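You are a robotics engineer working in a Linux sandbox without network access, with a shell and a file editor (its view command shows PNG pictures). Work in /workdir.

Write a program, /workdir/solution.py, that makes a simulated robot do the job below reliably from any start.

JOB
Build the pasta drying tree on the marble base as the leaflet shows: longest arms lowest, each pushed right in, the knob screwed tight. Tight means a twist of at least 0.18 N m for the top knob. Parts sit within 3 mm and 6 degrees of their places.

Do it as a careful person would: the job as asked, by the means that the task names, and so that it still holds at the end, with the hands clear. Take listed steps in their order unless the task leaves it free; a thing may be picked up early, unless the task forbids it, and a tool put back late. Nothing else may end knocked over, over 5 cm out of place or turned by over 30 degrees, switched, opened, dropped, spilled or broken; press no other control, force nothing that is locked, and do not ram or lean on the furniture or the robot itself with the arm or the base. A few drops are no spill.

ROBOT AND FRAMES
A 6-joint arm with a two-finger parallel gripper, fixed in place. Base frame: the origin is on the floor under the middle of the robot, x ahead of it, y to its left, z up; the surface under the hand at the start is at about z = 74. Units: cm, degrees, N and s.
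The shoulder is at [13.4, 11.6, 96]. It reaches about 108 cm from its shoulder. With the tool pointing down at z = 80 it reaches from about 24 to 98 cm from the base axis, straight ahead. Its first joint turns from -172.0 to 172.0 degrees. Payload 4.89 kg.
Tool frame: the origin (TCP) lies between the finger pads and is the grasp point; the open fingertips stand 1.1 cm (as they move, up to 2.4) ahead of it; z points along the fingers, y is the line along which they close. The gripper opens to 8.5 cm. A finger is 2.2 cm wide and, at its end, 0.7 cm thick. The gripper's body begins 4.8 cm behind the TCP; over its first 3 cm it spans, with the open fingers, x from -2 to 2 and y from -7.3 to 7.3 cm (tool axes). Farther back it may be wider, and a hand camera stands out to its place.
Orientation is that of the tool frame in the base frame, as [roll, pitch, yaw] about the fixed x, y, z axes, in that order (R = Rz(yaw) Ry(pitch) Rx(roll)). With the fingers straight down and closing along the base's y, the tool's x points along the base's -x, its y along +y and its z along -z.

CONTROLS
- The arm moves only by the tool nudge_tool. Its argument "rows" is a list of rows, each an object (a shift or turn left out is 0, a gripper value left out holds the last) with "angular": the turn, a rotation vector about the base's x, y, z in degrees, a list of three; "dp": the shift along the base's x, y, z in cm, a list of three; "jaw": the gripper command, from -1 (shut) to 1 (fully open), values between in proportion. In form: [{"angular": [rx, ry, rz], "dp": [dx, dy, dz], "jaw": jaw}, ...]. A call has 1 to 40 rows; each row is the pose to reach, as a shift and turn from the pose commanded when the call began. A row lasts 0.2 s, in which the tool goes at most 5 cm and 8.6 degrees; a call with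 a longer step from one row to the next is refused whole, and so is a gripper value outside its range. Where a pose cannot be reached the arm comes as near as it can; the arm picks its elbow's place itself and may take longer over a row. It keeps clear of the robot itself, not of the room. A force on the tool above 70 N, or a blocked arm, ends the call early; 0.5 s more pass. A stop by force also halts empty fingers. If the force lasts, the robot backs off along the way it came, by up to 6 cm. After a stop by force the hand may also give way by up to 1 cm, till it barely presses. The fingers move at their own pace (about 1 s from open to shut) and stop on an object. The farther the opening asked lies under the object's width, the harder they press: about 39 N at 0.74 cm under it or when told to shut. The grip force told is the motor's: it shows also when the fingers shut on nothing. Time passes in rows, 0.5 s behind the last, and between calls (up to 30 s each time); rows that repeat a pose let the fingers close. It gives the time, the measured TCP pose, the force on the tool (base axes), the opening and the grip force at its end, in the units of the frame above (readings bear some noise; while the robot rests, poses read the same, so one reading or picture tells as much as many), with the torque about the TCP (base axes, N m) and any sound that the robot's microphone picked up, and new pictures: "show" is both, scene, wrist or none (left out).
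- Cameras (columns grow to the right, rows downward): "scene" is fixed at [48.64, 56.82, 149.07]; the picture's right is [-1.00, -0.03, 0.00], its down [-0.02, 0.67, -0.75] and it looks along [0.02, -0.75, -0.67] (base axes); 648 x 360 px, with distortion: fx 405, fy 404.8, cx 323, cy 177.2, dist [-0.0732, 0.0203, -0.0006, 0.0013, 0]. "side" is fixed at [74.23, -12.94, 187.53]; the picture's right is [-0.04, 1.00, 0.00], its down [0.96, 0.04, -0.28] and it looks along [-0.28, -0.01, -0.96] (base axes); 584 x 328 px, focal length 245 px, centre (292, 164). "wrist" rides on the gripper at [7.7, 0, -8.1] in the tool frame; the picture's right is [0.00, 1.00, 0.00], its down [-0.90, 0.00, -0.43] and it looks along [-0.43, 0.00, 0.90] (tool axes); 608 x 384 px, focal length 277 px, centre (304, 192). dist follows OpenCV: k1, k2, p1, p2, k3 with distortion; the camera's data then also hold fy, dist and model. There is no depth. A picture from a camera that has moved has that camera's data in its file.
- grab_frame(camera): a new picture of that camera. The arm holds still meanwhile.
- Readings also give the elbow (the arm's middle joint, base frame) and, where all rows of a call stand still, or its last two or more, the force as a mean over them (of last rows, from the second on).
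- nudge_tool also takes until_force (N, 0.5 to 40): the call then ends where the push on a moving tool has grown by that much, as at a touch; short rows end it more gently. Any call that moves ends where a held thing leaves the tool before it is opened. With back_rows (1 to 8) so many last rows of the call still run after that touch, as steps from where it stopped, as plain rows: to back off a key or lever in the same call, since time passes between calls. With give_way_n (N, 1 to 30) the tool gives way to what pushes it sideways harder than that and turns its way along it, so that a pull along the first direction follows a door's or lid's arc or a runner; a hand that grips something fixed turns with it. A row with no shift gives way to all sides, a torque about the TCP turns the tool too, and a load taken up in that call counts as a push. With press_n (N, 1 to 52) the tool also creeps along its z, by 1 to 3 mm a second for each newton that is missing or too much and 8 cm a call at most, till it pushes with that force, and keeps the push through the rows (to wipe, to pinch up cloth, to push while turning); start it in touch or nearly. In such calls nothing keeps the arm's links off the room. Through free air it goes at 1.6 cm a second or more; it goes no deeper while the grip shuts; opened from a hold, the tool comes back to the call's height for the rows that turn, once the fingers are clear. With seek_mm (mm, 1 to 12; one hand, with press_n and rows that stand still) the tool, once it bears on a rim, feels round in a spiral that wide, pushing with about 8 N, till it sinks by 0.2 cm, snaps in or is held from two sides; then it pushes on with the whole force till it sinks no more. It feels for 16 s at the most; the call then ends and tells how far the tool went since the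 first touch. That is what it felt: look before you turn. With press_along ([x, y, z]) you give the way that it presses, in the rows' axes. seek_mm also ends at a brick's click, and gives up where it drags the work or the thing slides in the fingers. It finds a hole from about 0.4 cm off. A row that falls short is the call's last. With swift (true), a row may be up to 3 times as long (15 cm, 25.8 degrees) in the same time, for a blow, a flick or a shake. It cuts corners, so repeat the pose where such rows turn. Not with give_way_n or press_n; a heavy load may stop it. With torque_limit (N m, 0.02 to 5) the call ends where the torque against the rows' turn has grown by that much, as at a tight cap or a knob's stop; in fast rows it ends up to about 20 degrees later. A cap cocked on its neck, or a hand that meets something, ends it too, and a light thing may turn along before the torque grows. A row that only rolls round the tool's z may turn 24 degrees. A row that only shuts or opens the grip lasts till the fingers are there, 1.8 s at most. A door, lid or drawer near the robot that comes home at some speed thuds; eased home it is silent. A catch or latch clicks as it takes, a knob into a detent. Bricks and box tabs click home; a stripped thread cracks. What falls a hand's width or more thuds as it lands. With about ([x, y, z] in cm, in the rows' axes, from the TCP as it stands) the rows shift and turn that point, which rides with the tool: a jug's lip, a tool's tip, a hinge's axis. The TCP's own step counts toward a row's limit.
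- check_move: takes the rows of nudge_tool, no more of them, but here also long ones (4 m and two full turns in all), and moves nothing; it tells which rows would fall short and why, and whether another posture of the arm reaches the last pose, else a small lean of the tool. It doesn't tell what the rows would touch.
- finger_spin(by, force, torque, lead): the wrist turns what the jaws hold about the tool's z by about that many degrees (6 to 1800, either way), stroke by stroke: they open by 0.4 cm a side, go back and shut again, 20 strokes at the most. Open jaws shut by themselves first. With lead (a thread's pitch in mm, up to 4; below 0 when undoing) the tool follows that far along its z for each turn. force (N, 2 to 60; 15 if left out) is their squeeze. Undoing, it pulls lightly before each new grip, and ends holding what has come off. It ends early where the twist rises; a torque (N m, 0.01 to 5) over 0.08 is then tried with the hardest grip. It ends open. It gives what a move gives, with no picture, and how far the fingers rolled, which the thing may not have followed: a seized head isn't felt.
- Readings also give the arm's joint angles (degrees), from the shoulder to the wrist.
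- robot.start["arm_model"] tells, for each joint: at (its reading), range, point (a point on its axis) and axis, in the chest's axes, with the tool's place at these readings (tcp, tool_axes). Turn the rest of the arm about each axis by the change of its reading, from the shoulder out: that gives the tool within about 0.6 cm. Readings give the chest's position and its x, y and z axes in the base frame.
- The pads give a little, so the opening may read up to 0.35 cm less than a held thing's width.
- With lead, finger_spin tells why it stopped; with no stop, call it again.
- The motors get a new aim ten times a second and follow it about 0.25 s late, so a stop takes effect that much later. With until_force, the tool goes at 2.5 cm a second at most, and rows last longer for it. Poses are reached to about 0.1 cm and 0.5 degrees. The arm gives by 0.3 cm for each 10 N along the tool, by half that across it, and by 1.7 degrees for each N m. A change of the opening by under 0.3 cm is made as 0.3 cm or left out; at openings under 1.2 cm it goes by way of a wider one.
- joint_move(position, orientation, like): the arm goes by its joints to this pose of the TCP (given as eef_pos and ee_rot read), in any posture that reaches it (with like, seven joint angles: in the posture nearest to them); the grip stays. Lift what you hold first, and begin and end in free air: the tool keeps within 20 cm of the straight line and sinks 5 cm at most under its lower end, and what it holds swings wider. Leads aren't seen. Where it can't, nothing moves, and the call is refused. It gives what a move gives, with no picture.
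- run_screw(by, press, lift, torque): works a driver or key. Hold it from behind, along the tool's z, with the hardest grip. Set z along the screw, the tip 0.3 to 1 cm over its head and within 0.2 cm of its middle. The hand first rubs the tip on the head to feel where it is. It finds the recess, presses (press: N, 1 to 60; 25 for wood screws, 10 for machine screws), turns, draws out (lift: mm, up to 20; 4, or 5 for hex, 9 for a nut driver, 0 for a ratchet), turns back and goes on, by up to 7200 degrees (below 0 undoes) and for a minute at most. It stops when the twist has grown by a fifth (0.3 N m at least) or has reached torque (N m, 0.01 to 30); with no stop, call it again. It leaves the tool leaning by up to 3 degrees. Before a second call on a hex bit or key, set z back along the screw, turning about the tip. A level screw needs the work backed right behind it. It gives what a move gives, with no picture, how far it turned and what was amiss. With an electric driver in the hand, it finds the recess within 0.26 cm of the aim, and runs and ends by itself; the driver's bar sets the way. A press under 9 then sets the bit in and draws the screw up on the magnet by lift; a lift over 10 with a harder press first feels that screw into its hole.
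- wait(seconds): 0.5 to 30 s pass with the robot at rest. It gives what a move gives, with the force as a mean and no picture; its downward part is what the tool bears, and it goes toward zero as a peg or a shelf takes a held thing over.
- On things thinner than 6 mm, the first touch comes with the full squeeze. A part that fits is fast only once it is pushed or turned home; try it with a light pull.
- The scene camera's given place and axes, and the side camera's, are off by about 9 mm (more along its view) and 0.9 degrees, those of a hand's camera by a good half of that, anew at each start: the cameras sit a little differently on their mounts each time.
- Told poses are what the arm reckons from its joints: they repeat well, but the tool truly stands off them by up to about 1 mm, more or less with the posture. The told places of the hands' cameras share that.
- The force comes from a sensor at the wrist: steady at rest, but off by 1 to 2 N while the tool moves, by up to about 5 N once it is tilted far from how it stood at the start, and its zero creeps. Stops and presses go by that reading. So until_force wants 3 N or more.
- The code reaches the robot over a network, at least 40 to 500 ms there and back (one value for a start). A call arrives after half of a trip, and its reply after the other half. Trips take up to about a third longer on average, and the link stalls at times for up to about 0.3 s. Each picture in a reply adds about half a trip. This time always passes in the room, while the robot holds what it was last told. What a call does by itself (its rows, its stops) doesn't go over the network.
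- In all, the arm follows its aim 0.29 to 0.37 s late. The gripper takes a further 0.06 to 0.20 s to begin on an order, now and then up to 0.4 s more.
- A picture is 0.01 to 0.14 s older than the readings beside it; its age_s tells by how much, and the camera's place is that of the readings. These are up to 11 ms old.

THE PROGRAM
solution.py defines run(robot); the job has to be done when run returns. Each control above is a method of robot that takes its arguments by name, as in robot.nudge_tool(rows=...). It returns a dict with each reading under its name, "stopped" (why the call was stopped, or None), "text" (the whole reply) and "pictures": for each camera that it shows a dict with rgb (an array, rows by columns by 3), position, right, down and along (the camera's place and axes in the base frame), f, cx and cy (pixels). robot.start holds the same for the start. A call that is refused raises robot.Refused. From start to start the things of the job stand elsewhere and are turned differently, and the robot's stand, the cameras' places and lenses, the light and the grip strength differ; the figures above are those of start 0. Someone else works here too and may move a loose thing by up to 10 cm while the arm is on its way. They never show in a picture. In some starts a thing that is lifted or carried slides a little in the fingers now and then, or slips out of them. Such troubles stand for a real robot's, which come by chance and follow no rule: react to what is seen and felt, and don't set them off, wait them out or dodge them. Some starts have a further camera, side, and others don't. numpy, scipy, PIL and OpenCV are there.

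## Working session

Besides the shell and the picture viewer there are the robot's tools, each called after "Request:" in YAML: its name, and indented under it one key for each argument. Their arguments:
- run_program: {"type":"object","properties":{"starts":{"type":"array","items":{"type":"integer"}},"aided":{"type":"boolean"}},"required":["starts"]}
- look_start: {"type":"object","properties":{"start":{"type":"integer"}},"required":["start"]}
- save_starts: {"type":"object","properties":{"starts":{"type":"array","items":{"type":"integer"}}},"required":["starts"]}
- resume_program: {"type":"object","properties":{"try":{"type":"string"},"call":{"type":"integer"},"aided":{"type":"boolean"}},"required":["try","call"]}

Start 0 reads:
time_s: 0.0
eef_pos: [51.32, -13.09, 107.43]
ee_rot: [-180.0, 0.0, 180.0]
force: [0.0, 0.0, 0.0]
torque: [0.0, 0.0, 0.0]
grip_width: 8.53
grasp_force: 0.0
joint angles: [-32.6, -4.5, 0.0, 104.5, 99.9, 90.0, -32.6]
elbow: [3.51, 2.41, 138.39]
chest position: [-0.0, 0.0, 96.01]
chest axes: [[1.0, 0.0004, 0.0], [-0.0004, 1.0, 0.0], [0.0, 0.0, 1.0]]
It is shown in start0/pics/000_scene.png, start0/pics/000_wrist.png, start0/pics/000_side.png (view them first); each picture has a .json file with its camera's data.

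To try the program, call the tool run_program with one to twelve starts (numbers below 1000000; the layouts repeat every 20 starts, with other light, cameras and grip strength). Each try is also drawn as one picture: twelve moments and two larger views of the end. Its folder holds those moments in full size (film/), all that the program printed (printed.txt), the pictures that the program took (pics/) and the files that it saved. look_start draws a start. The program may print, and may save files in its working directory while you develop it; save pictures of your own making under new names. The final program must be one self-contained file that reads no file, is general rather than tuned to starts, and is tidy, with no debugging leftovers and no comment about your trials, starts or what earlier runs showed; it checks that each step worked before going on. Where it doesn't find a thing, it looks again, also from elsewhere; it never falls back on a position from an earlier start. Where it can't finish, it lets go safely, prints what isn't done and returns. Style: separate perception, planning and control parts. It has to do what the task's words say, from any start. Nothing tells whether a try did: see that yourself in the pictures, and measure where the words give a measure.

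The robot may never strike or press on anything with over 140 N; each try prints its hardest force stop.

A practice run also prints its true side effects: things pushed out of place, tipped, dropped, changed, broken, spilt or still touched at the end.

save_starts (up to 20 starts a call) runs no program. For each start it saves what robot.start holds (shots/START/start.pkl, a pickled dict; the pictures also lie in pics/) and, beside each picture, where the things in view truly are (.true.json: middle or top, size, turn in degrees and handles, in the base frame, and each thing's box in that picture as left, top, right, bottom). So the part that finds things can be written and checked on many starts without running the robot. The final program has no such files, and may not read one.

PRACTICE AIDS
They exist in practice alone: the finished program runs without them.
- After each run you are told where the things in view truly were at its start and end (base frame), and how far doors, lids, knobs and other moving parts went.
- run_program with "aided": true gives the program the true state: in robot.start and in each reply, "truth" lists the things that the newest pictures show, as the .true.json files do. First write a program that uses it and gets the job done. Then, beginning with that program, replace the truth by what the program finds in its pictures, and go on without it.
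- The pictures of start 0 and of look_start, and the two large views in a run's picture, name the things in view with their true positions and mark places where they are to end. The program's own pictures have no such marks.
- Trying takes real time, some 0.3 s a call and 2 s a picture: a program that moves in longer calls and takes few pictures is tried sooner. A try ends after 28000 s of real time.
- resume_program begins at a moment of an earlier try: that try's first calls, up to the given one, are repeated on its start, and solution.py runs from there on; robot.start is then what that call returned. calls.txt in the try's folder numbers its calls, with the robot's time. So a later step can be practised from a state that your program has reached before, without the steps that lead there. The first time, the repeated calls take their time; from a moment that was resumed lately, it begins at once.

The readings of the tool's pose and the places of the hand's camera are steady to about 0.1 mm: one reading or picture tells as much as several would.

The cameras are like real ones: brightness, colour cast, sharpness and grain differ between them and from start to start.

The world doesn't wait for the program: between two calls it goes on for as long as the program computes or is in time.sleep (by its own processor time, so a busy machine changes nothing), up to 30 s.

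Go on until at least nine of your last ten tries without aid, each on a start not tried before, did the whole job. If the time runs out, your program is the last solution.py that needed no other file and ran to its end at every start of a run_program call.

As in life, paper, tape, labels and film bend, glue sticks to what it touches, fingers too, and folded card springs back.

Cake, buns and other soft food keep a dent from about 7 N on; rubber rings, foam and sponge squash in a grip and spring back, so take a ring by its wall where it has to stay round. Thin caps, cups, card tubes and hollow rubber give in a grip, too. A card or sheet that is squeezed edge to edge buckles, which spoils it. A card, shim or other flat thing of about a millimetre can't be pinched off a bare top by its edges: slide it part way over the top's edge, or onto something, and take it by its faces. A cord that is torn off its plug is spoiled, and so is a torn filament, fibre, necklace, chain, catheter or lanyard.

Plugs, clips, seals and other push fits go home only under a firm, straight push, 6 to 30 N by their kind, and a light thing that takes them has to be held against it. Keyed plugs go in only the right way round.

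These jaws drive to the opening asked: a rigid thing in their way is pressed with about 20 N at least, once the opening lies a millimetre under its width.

```bash
cd /workdir; ls -laR . | head -50; cat start0/pics/*.json; nproc; free -g; python3 -V
```

```text
.:
total 16
drwxr-xr-x  4 agent agent 4096 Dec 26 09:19 .
drwxr-xr-x 22 root  root  4096 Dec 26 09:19 ..
drwxr-xr-x  2 agent agent 4096 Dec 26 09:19 pics
drwxr-xr-x  3 agent agent 4096 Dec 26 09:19 start0

./pics:
total 8
drwxr-xr-x 2 agent agent 4096 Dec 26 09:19 .
drwxr-xr-x 4 agent agent 4096 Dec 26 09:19 ..

./start0:
total 12
drwxr-xr-x 3 agent agent 4096 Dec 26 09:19 .
drwxr-xr-x 4 agent agent 4096 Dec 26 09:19 ..
drwxr-xr-x 2 agent agent 4096 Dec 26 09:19 pics

./start0/pics:
total 1164
drwxr-xr-x 2 agent agent   4096 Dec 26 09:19 .
drwxr-xr-x 3 agent agent   4096 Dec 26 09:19 ..
-rw-r--r-- 1 agent agent    276 Jan  1  1970 000_scene.json
-rw-r--r-- 1 agent agent 409406 Jan  1  1970 000_scene.png
-rw-r--r-- 1 agent agent    197 Jan  1  1970 000_side.json
-rw-r--r-- 1 agent agent 396590 Jan  1  1970 000_side.png
-rw-r--r-- 1 agent agent    195 Jan  1  1970 000_wrist.json
-rw-r--r-- 1 agent agent 363156 Jan  1  1970 000_wrist.png
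{"position": [48.64, 56.82, 149.07], "right": [-0.9995, -0.0321, 0.0], "down": [-0.0214, 0.6662, -0.7455], "along": [0.0239, -0.7451, -0.6666], "f": 405.0, "cx": 323.0, "cy": 177.2, "fy": 404.8, "dist": [-0.0732, 0.0203, -0.0006, 0.0013, 0], "model": "radial", "age_s": 0.122}{"position": [74.23, -12.94, 187.53], "right": [-0.0404, 0.9992, 0.0], "down": [0.9596, 0.0388, -0.2785], "along": [-0.2783, -0.0112, -0.9604], "f": 244.6, "cx": 292.0, "cy": 164.0, "age_s": 0.118}{"position": [43.66, -13.11, 115.52], "right": [-0.0007, 1.0, -0.001], "down": [0.9026, 0.0011, 0.4304], "along": [0.4304, -0.0006, -0.9026], "f": 276.9, "cx": 304.0, "cy": 192.0, "age_s": 0.101}2
               total        used        free      shared  buff/cache   available
Mem:               3           0           3           0           0           3
Swap:              0           0           0
Python 3.13.15
```

View /workdir/start0/pics/000_scene.png

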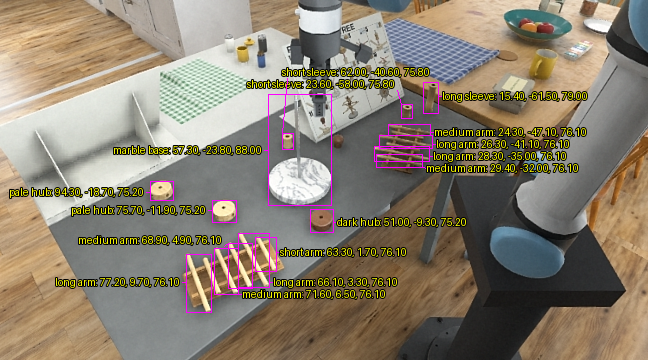

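View /workdir/start0/pics/000_wrist.png

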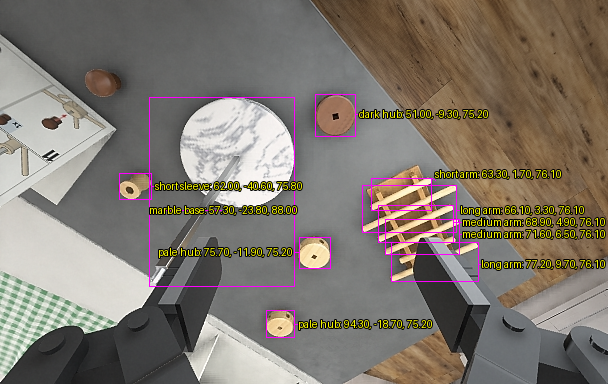

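View /workdir/start0/pics/000_side.png

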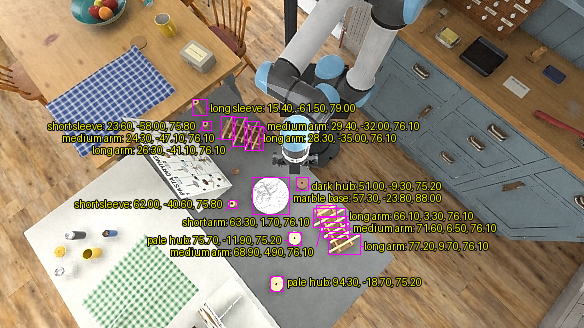

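Request:
save_starts:
  starts: [0,1,2,3,4,5,6,7,8,9,10,11,12,13,14,15,16,17,18,19]

```text
shots/0: start.pkl, pics/000_scene.true.json, pics/000_wrist.true.json, pics/000_side.true.json
shots/1: start.pkl, pics/000_scene.true.json, pics/000_wrist.true.json, pics/000_side.true.json
shots/2: start.pkl, pics/000_scene.true.json, pics/000_wrist.true.json, pics/000_side.true.json
shots/3: start.pkl, pics/000_scene.true.json, pics/000_wrist.true.json, pics/000_side.true.json
shots/4: start.pkl, pics/000_scene.true.json, pics/000_wrist.true.json, pics/000_side.true.json
shots/5: start.pkl, pics/000_scene.true.json, pics/000_wrist.true.json, pics/000_side.true.json
shots/6: start.pkl, pics/000_scene.true.json, pics/000_wrist.true.json, pics/000_side.true.json
shots/7: start.pkl, pics/000_scene.true.json, pics/000_wrist.true.json, pics/000_side.true.json
shots/8: start.pkl, pics/000_scene.true.json, pics/000_wrist.true.json, pics/000_side.true.json
shots/9: start.pkl, pics/000_scene.true.json, pics/000_wrist.true.json, pics/000_side.true.json
shots/10: start.pkl, pics/000_scene.true.json, pics/000_wrist.true.json, pics/000_side.true.json
shots/11: start.pkl, pics/000_scene.true.json, pics/000_wrist.true.json, pics/000_side.true.json
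shots/12: start.pkl, pics/000_scene.true.json, pics/000_wrist.true.json, pics/000_side.true.json
shots/13: start.pkl, pics/000_scene.true.json, pics/000_wrist.true.json, pics/000_side.true.json
shots/14: start.pkl, pics/000_scene.true.json, pics/000_wrist.true.json, pics/000_side.true.json
shots/15: start.pkl, pics/000_scene.true.json, pics/000_wrist.true.json, pics/000_side.true.json
shots/16: start.pkl, pics/000_scene.true.json, pics/000_wrist.true.json, pics/000_side.true.json
shots/17: start.pkl, pics/000_scene.true.json, pics/000_wrist.true.json, pics/000_side.true.json
shots/18: start.pkl, pics/000_scene.true.json, pics/000_wrist.true.json, pics/000_side.true.json
shots/19: start.pkl, pics/000_scene.true.json, pics/000_wrist.true.json, pics/000_side.true.json
```

```bash
cd /workdir; ls -R shots/0; python3 -c "
import pickle,json
d=pickle.load(open('shots/0/start.pkl','rb'))
for k,v in d.items():
    if k=='pictures':
        for c,p in v.items():
            print(c,{a:(b.shape if hasattr(b,'shape') else b) for a,b in p.items()})
    else: print(k,v)
"; cat shots/0/pics/000_scene.true.json; echo; cat shots/0/pics/000_side.true.json; pip list 2>/dev/null; which gcc g++ cc
```

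```text
shots/0:
pics
start.pkl

shots/0/pics:
000_scene.json
000_scene.png
000_scene.true.json
000_side.json
000_side.png
000_side.true.json
000_wrist.json
000_wrist.png
000_wrist.true.json
stopped None
text time_s: 0.0
eef_pos: [51.32, -13.09, 107.43]
ee_rot: [-180.0, 0.0, 180.0]
force: [0.0, 0.0, 0.0]
torque: [0.0, 0.0, 0.0]
grip_width: 8.53
grasp_force: 0.0
joint angles: [-32.6, -4.5, 0.0, 104.5, 99.9, 90.0, -32.6]
elbow: [3.51, 2.41, 138.39]
chest position: [-0.0, 0.0, 96.01]
chest axes: [[1.0, 0.0004, 0.0], [-0.0004, 1.0, 0.0], [0.0, 0.0, 1.0]]
time_s 0.0
eef_pos [51.32, -13.09, 107.43]
ee_rot [-180.0, 0.0, 180.0]
force [0.0, 0.0, 0.0]
torque [0.0, 0.0, 0.0]
grip_width 8.53
grasp_force 0.0
joint angles [-32.6, -4.5, 0.0, 104.5, 99.9, 90.0, -32.6]
elbow [3.51, 2.41, 138.39]
chest position [-0.0, 0.0, 96.01]
chest axes [[1.0, 0.0004, 0.0], [-0.0004, 1.0, 0.0], [0.0, 0.0, 1.0]]
scene {'position': (3,), 'right': (3,), 'down': (3,), 'along': (3,), 'f': 405.0, 'cx': 323.0, 'cy': 177.2, 'fy': 404.8, 'dist': (5,), 'model': 'radial', 'age_s': 0.122, 'rgb': (360, 648, 3)}
wrist {'position': (3,), 'right': (3,), 'down': (3,), 'along': (3,), 'f': 276.9, 'cx': 304.0, 'cy': 192.0, 'age_s': 0.101, 'rgb': (384, 608, 3)}
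side {'position': (3,), 'right': (3,), 'down': (3,), 'along': (3,), 'f': 244.6, 'cx': 292.0, 'cy': 164.0, 'age_s': 0.118, 'rgb': (328, 584, 3)}
arm_model {'at': [-32.61, -4.54, 0.0, 104.45, 99.91, 90.02, -32.64], 'range': [[-170.0, 170.0], [-95.0, 112.0], [0.0, 0.0], [2.0, 164.0], [-66.0, 273.0], [-170.0, 170.0], [-175.0, 175.0]], 'point': [[6.0, 0.0, 0.0], [13.44, 11.62, 0.0], [13.44, 11.62, 0.0], [3.54, 2.4, 42.37], [36.07, -18.41, 35.62], [42.91, -7.71, 35.62], [51.34, -13.1, 25.62]], 'axis': [[0.0, 0.0, 1.0], [0.5389, 0.8424, 0.0], [0.0, 0.0, 0.0], [0.5389, 0.8424, 0.0], [-0.5389, -0.8424, 0.0], [-0.8424, 0.5389, 0.0], [-0.0001, -0.0003, -1.0]], 'slides': [False, False, False, False, False, False, False], 'tcp': [51.33, -13.1, 11.41], 'tool_axes': [[-1.0, -0.0005, 0.0001], [-0.0005, 1.0, -0.0003], [-0.0001, -0.0003, -1.0]]}
{"time_s": 0.0, "things": [{"name": "marble base", "centre": [57.3, -23.8, 88.0], "size": [17.0, 17.0, 28.1], "yaw": -136.0, "tilt": 0, "foot_top_z": [74.0, 102.1], "box": [268, 94, 331, 205]}, {"name": "long sleeve", "centre": [15.4, -61.5, 79.0], "size": [3.0, 3.0, 10.0], "yaw": -179.0, "tilt": 0, "foot_top_z": [74.0, 84.0], "box": [423, 82, 438, 113]}, {"name": "pale hub", "centre": [75.7, -11.9, 75.2], "size": [5.6, 5.6, 2.4], "yaw": 151.0, "tilt": 0, "foot_top_z": [74.0, 76.4], "box": [212, 200, 236, 222]}, {"name": "long arm", "centre": [77.2, 9.7, 76.1], "size": [16.0, 1.0, 1.0], "yaw": -60.0, "tilt": 6, "foot_top_z": [75.5, 76.6], "box": [186, 254, 211, 312]}, {"name": "long arm", "centre": [28.3, -35.0, 76.1], "size": [16.0, 1.0, 1.0], "yaw": -18.0, "tilt": 6, "foot_top_z": [75.5, 76.6], "box": [374, 146, 429, 161]}, {"name": "long arm", "centre": [66.1, 3.3, 76.1], "size": [16.0, 1.0, 1.0], "yaw": -60.0, "tilt": 6, "foot_top_z": [75.5, 76.6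], "box": [238, 233, 269, 287]}, {"name": "long arm", "centre": [26.3, -41.1, 76.1], "size": [16.0, 1.0, 1.0], "yaw": -18.0, "tilt": 6, "foot_top_z": [75.5, 76.6], "box": [379, 135, 432, 148]}, {"name": "short sleeve", "centre": [23.6, -58.0, 75.8], "size": [3.0, 3.0, 3.6], "yaw": 81.0, "tilt": 0, "foot_top_z": [74.0, 77.6], "box": [401, 104, 412, 118]}, {"name": "dark hub", "centre": [51.0, -9.3, 75.2], "size": [5.6, 5.6, 2.4], "yaw": -33.0, "tilt": 0, "foot_top_z": [74.0, 76.4], "box": [310, 209, 333, 232]}, {"name": "medium arm", "centre": [71.6, 6.5, 76.1], "size": [13.0, 1.0, 1.0], "yaw": -60.0, "tilt": 7, "foot_top_z": [75.5, 76.7], "box": [214, 248, 238, 294]}, {"name": "medium arm", "centre": [24.3, -47.1, 76.1], "size": [13.0, 1.0, 1.0], "yaw": -18.0, "tilt": 7, "foot_top_z": [75.5, 76.7], "box": [388, 124, 430, 135]}, {"name": "medium arm", "centre": [29.4, -32.0, 76.1], "size": [13.0, 1.0, 1.0], "yaw": -18.0, "tilt": 7, "foot_top_z": [75.5, 76.7], "box": [376, 154, 422, 167]}, {"name": "medium arm", "centre": [68.9, 4.9, 76.1], "size": [13.0, 1.0, 1.0], "yaw": -60.0, "tilt": 7, "foot_top_z": [75.5, 76.7], "box": [228, 243, 252, 288]}, {"name": "short sleeve", "centre": [62.0, -40.6, 75.8], "size": [3.0, 3.0, 3.6], "yaw": 151.0, "tilt": 0, "foot_top_z": [74.0, 77.6], "box": [282, 133, 293, 149]}, {"name": "pale hub", "centre": [94.3, -18.7, 75.2], "size": [5.6, 5.6, 2.4], "yaw": -37.0, "tilt": 0, "foot_top_z": [74.0, 76.4], "box": [150, 181, 173, 200]}, {"name": "short arm", "centre": [63.3, 1.7, 76.1], "size": [10.0, 1.0, 1.0], "yaw": -60.0, "tilt": 7, "foot_top_z": [75.5, 76.7], "box": [255, 237, 276, 271]}]}
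{"time_s": 0.0, "things": [{"name": "marble base", "centre": [57.3, -23.8, 88.0], "size": [17.0, 17.0, 28.1], "yaw": -136.0, "tilt": 0, "foot_top_z": [74.0, 102.1], "box": [252, 177, 289, 214]}, {"name": "long sleeve", "centre": [15.4, -61.5, 79.0], "size": [3.0, 3.0, 10.0], "yaw": -179.0, "tilt": 0, "foot_top_z": [74.0, 84.0], "box": [192, 99, 206, 115]}, {"name": "pale hub", "centre": [75.7, -11.9, 75.2], "size": [5.6, 5.6, 2.4], "yaw": 151.0, "tilt": 0, "foot_top_z": [74.0, 76.4], "box": [288, 232, 301, 245]}, {"name": "long arm", "centre": [77.2, 9.7, 76.1], "size": [16.0, 1.0, 1.0], "yaw": -60.0, "tilt": 6, "foot_top_z": [75.5, 76.6], "box": [328, 234, 360, 254]}, {"name": "long arm", "centre": [28.3, -35.0, 76.1], "size": [16.0, 1.0, 1.0], "yaw": -18.0, "tilt": 6, "foot_top_z": [75.5, 76.6], "box": [244, 121, 259, 150]}, {"name": "long arm", "centre": [66.1, 3.3, 76.1], "size": [16.0, 1.0, 1.0], "yaw": -60.0, "tilt": 6, "foot_top_z": [75.5, 76.6], "box": [313, 208, 345, 227]}, {"name": "long arm", "centre": [26.3, -41.1, 76.1], "size": [16.0, 1.0, 1.0], "yaw": -18.0, "tilt": 6, "foot_top_z": [75.5, 76.6], "box": [232, 117, 247, 146]}, {"name": "short sleeve", "centre": [23.6, -58.0, 75.8], "size": [3.0, 3.0, 3.6], "yaw": 81.0, "tilt": 0, "foot_top_z": [74.0, 77.6], "box": [202, 121, 211, 130]}, {"name": "dark hub", "centre": [51.0, -9.3, 75.2], "size": [5.6, 5.6, 2.4], "yaw": -33.0, "tilt": 0, "foot_top_z": [74.0, 76.4], "box": [296, 177, 308, 190]}, {"name": "medium arm", "centre": [71.6, 6.5, 76.1], "size": [13.0, 1.0, 1.0], "yaw": -60.0, "tilt": 7, "foot_top_z": [75.5, 76.7], "box": [323, 222, 349, 238]}, {"name": "medium arm", "centre": [24.3, -47.1, 76.1], "size": [13.0, 1.0, 1.0], "yaw": -18.0, "tilt": 7, "foot_top_z": [75.5, 76.7], "box": [221, 116, 234, 139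]}, {"name": "medium arm", "centre": [29.4, -32.0, 76.1], "size": [13.0, 1.0, 1.0], "yaw": -18.0, "tilt": 7, "foot_top_z": [75.5, 76.7], "box": [251, 126, 263, 150]}, {"name": "medium arm", "centre": [68.9, 4.9, 76.1], "size": [13.0, 1.0, 1.0], "yaw": -60.0, "tilt": 7, "foot_top_z": [75.5, 76.7], "box": [320, 216, 346, 231]}, {"name": "short sleeve", "centre": [62.0, -40.6, 75.8], "size": [3.0, 3.0, 3.6], "yaw": 151.0, "tilt": 0, "foot_top_z": [74.0, 77.6], "box": [229, 200, 237, 208]}, {"name": "pale hub", "centre": [94.3, -18.7, 75.2], "size": [5.6, 5.6, 2.4], "yaw": -37.0, "tilt": 0, "foot_top_z": [74.0, 76.4], "box": [270, 276, 283, 291]}, {"name": "short arm", "centre": [63.3, 1.7, 76.1], "size": [10.0, 1.0, 1.0], "yaw": -60.0, "tilt": 7, "foot_top_z": [75.5, 76.7], "box": [316, 205, 336, 217]}]}which: no gcc in (/usr/local/sbin:/usr/local/bin:/usr/sbin:/usr/bin:/sbin:/bin)
which: no g++ in (/usr/local/sbin:/usr/local/bin:/usr/sbin:/usr/bin:/sbin:/bin)
which: no cc in (/usr/local/sbin:/usr/local/bin:/usr/sbin:/usr/bin:/sbin:/bin)
```

```bash
cd /workdir; python3 -c "
import numpy,scipy,cv2,PIL
print(numpy.__version__,scipy.__version__,cv2.__version__,PIL.__version__)
"; python3 -c "import matplotlib" ; python3 -c "import sklearn"; python3 -c "import torch"; python3 -c "import skimage"; mkdir -p v; python3 -c "
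import pickle,cv2,numpy as np
for s0 in (0,4,8,12,16):
  rows=[]
  for s in range(s0,s0+4):
    d=pickle.load(open(f'shots/{s}/start.pkl','rb'))
    ims=[]
    for c in ('scene','wrist','side'):
        im=np.zeros((400,660,3),np.uint8)
        if c in d['pictures']:
            r=d['pictures'][c]['rgb']; print(s,c,r.shape,d['pictures'][c]['position'],d['pictures'][c]['f'],d['pictures'][c].get('dist'))
            r=r[:400,:660]
            im[:r.shape[0],:r.shape[1]]=r
        ims.append(im)
    print(s,d['eef_pos'],d['ee_rot'],d['joint angles'],d['chest position'])
    rows.append(np.hstack(ims))
  cv2.imwrite(f'v/ov{s0}.png',np.vstack(rows)[...,::-1])
"
```

```text
2.3.5 1.16.1 4.12.0 12.3.0
0 scene (360, 648, 3) [ 48.64  56.82 149.07] 405.0 [-0.0732  0.0203 -0.0006  0.0013  0.    ]
0 wrist (384, 608, 3) [ 43.66 -13.11 115.52] 276.9 None
0 side (328, 584, 3) [ 74.23 -12.94 187.53] 244.6 None
0 [51.32, -13.09, 107.43] [-180.0, 0.0, 180.0] [-32.6, -4.5, 0.0, 104.5, 99.9, 90.0, -32.6] [-0.0, 0.0, 96.01]
1 scene (360, 648, 3) [-25.73 -69.15 141.21] 374.2 [-0.0732  0.0203 -0.0006  0.0013  0.    ]
1 wrist (384, 608, 3) [ 56.42   5.59 112.3 ] 276.9 None
1 side (328, 584, 3) [ 37.75 -12.13 189.79] 450.6 None
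1 [64.07, 5.59, 104.18] [-180.0, 0.0, -179.9] [-7.8, 11.8, 0.0, 91.8, 103.6, 90.0, -7.9] [0.0, -0.0, 96.01]
2 scene (360, 648, 3) [-12.11 -50.98 146.45] 342.2 [-0.0732  0.0203 -0.0006  0.0013  0.    ]
2 wrist (384, 608, 3) [ 51.46 -17.35 108.19] 276.9 None
2 side (328, 584, 3) [ 43.01 -41.44 187.32] 305.0 None
2 [59.16, -17.37, 100.07] [180.0, 0.0, -179.9] [-32.0, 10.2, 0.0, 100.0, 110.2, 90.0, -32.0] [0.0, 0.01, 95.99]
3 scene (360, 648, 3) [-59.45 -85.15 163.36] 456.8 [-0.0732  0.0203 -0.0006  0.0013  0.    ]
3 wrist (384, 608, 3) [ 42.62 -18.52 110.49] 276.9 None
3 side (328, 584, 3) [ 35.91 -16.71 188.7 ] 450.6 None
3 [50.32, -18.58, 102.36] [-179.9, -0.1, -179.9] [-38.9, -1.6, 0.0, 109.3, 107.7, 90.2, -38.9] [0.0, -0.01, 96.01]
4 scene (360, 648, 3) [-59.09 -53.74 172.5 ] 453.8 [-0.0732  0.0203 -0.0006  0.0013  0.    ]
4 wrist (384, 608, 3) [ 21.15 -55.67 107.75] 276.9 None
4 side (328, 584, 3) [ 66.1   -3.54 187.12] 296.3 None
4 [28.83, -55.65, 99.62] [-180.0, 0.0, -179.9] [-80.6, 15.9, 0.0, 93.5, 109.4, 90.0, -80.6] [0.0, -0.01, 96.0]
5 scene (360, 648, 3) [  7.8  -28.09 175.46] 413.1 [-0.0732  0.0203 -0.0006  0.0013  0.    ]
5 wrist (384, 608, 3) [ 42.04  -3.59 111.34] 276.9 None
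5 side (328, 584, 3) [ 52.84  12.   186.21] 450.6 None
5 [49.7, -3.59, 103.26] [180.0, 0.0, -179.9] [-22.5, -8.1, 0.0, 113.9, 105.8, 90.0, -22.6] [-0.01, 0.01, 96.0]
6 scene (360, 648, 3) [-24.27 -85.08 154.14] 383.9 [-0.0732  0.0203 -0.0006  0.0013  0.    ]
6 wrist (384, 608, 3) [ 48.21  -4.26 113.67] 276.9 None
6 side (328, 584, 3) [ 61.86 -39.66 197.04] 299.1 None
6 [55.9, -4.25, 105.58] [-180.0, 0.0, -180.0] [-20.4, 0.0, 0.0, 102.8, 102.9, 90.0, -20.4] [0.01, -0.0, 96.0]
7 scene (360, 648, 3) [ 85.35 -95.73 160.49] 456.8 [-0.0732  0.0203 -0.0006  0.0013  0.    ]
7 wrist (384, 608, 3) [ 14.53 -52.18 116.01] 276.9 None
7 side (328, 584, 3) [ 31.51  -7.5  182.81] 450.6 None
7 [22.22, -52.19, 107.89] [180.0, 0.0, 180.0] [-86.9, 5.8, 0.0, 93.3, 99.1, 90.0, -87.0] [0.01, -0.02, 96.01]
8 scene (360, 648, 3) [ 75.42  47.93 148.27] 385.2 [-0.0732  0.0203 -0.0006  0.0013  0.    ]
8 wrist (384, 608, 3) [ 30.02 -45.33 114.34] 276.9 None
8 side (328, 584, 3) [ 63.21 -44.63 224.22] 450.6 None
8 [37.67, -45.29, 106.2] [179.9, -0.1, 179.9] [-69.1, 7.1, 0.0, 94.3, 101.3, 90.0, -69.0] [-0.01, -0.0, 96.01]
9 scene (360, 648, 3) [-62.86 -65.11 162.73] 456.8 [-0.0732  0.0203 -0.0006  0.0013  0.    ]
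9 wrist (384, 608, 3) [ 33.5  -18.63 109.57] 276.9 None
9 side (328, 584, 3) [ 30.15 -18.69 186.59] 450.6 None
9 [41.18, -18.6, 101.48] [180.0, 0.0, 180.0] [-47.6, -13.5, 0.0, 120.8, 107.3, 90.0, -47.6] [-0.0, 0.0, 95.99]
10 scene (360, 648, 3) [ 76.23  79.1  208.94] 456.8 [-0.0732  0.0203 -0.0006  0.0013  0.    ]
10 wrist (384, 608, 3) [ 17.33 -55.29 117.07] 276.9 None
10 side (328, 584, 3) [ 36.42 -25.29 183.13] 450.6 None
10 [25.01, -55.26, 108.96] [180.0, 0.0, -180.0] [-84.3, 10.8, 0.0, 86.0, 96.8, 90.0, -84.3] [0.0, -0.01, 96.0]
11 scene (360, 648, 3) [-31.86 -79.48 165.32] 456.8 [-0.0732  0.0203 -0.0006  0.0013  0.    ]
11 wrist (384, 608, 3) [ 47.81  -3.78 115.04] 276.9 None
11 side (328, 584, 3) [ 28.96 -13.91 182.55] 411.5 None
11 [55.52, -3.78, 106.94] [-180.0, 0.0, 180.0] [-20.0, -0.9, 0.0, 101.7, 100.8, 90.0, -20.0] [0.01, -0.0, 96.02]
12 scene (360, 648, 3) [ -1.23 -45.39 169.78] 314.6 [-0.0732  0.0203 -0.0006  0.0013  0.    ]
12 wrist (384, 608, 3) [ 54.36   7.3  112.47] 276.9 None
12 side (328, 584, 3) [ 81.75 -19.51 192.45] 276.0 None
12 [62.05, 7.27, 104.36] [180.0, 0.0, 180.0] [-6.4, 9.3, 0.0, 94.6, 103.8, 90.0, -6.4] [0.01, 0.01, 95.99]
13 scene (360, 648, 3) [ 47.01  36.17 142.15] 456.8 [-0.0732  0.0203 -0.0006  0.0013  0.    ]
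13 wrist (384, 608, 3) [ 15.73 -46.79 114.71] 276.9 None
13 side (328, 584, 3) [ 54.93 -28.91 185.93] 333.6 None
13 [23.43, -46.8, 106.6] [-180.0, 0.0, 180.0] [-85.1, -0.4, 0.0, 101.7, 101.3, 90.0, -85.1] [-0.02, -0.0, 96.01]
14 scene (360, 648, 3) [  0.71 -58.26 166.96] 386.3 [-0.0732  0.0203 -0.0006  0.0013  0.    ]
14 wrist (384, 608, 3) [ 36.22 -17.5  115.13] 276.9 None
14 side (328, 584, 3) [ 67.81  -3.59 188.33] 346.1 None
14 [43.88, -17.55, 107.02] [-179.9, 0.1, -179.9] [-43.6, -12.5, 0.0, 111.7, 99.4, 90.0, -43.6] [-0.0, 0.01, 95.98]
15 scene (360, 648, 3) [-30.84 -38.1  156.65] 375.5 [-0.0732  0.0203 -0.0006  0.0013  0.    ]
15 wrist (384, 608, 3) [ 48.35  -0.63 111.57] 276.9 None
15 side (328, 584, 3) [ 16.76 -27.89 191.68] 315.9 None
15 [56.04, -0.6, 103.44] [-180.0, 0.0, 180.0] [-16.2, 0.7, 0.0, 105.3, 106.1, 90.0, -16.2] [0.02, -0.02, 95.98]
16 scene (360, 648, 3) [ 67.87 105.01 178.1 ] 456.8 [-0.0732  0.0203 -0.0006  0.0013  0.    ]
16 wrist (384, 608, 3) [ 21.22 -44.86 117.27] 276.9 None
16 side (328, 584, 3) [ 40.97 -10.26 181.53] 373.8 None
16 [28.95, -44.86, 109.12] [-180.0, 0.0, -179.9] [-78.3, -0.4, 0.0, 97.9, 97.5, 90.0, -78.4] [-0.01, 0.02, 96.0]
17 scene (360, 648, 3) [-50.54 -38.56 179.58] 456.8 [-0.0732  0.0203 -0.0006  0.0013  0.    ]
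17 wrist (384, 608, 3) [ 44.01   2.08 108.18] 276.9 None
17 side (328, 584, 3) [ 45.47 -43.1  194.92] 280.2 None
17 [51.72, 2.04, 100.07] [-180.0, 0.0, -179.9] [-14.5, -3.8, 0.0, 114.9, 111.1, 90.0, -14.5] [-0.01, 0.01, 96.0]
18 scene (360, 648, 3) [-34.85 -33.52 147.13] 442.5 [-0.0732  0.0203 -0.0006  0.0013  0.    ]
18 wrist (384, 608, 3) [ 36.04  -6.63 113.13] 276.9 None
18 side (328, 584, 3) [ 43.27   2.6  185.05] 334.1 None
18 [43.77, -6.63, 105.03] [-180.0, 0.1, -180.0] [-30.4, -17.2, 0.0, 118.1, 100.9, 90.0, -30.5] [-0.0, -0.0, 96.03]
19 scene (360, 648, 3) [ 86.13  32.07 156.94] 353.2 [-0.0732  0.0203 -0.0006  0.0013  0.    ]
19 wrist (384, 608, 3) [ 37.21 -28.21 114.43] 276.9 None
19 side (328, 584, 3) [ 41.6  -34.01 191.46] 368.2 None
19 [44.89, -28.2, 106.31] [179.9, 0.0, 179.9] [-52.2, -3.0, 0.0, 104.7, 101.6, 89.9, -52.1] [0.01, 0.0, 96.0]Traceback (most recent call last):
  File "<string>", line 1, in <module>
    import matplotlib
ModuleNotFoundError: No module named 'matplotlib'
Traceback (most recent call last):
  File "<string>", line 1, in <module>
    import sklearn
ModuleNotFoundError: No module named 'sklearn'
Traceback (most recent call last):
  File "<string>", line 1, in <module>
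    import torch
ModuleNotFoundError: No module named 'torch'
Traceback (most recent call last):
  File "<string>", line 1, in <module>
    import skimage
ModuleNotFoundError: No module named 'skimage'
```

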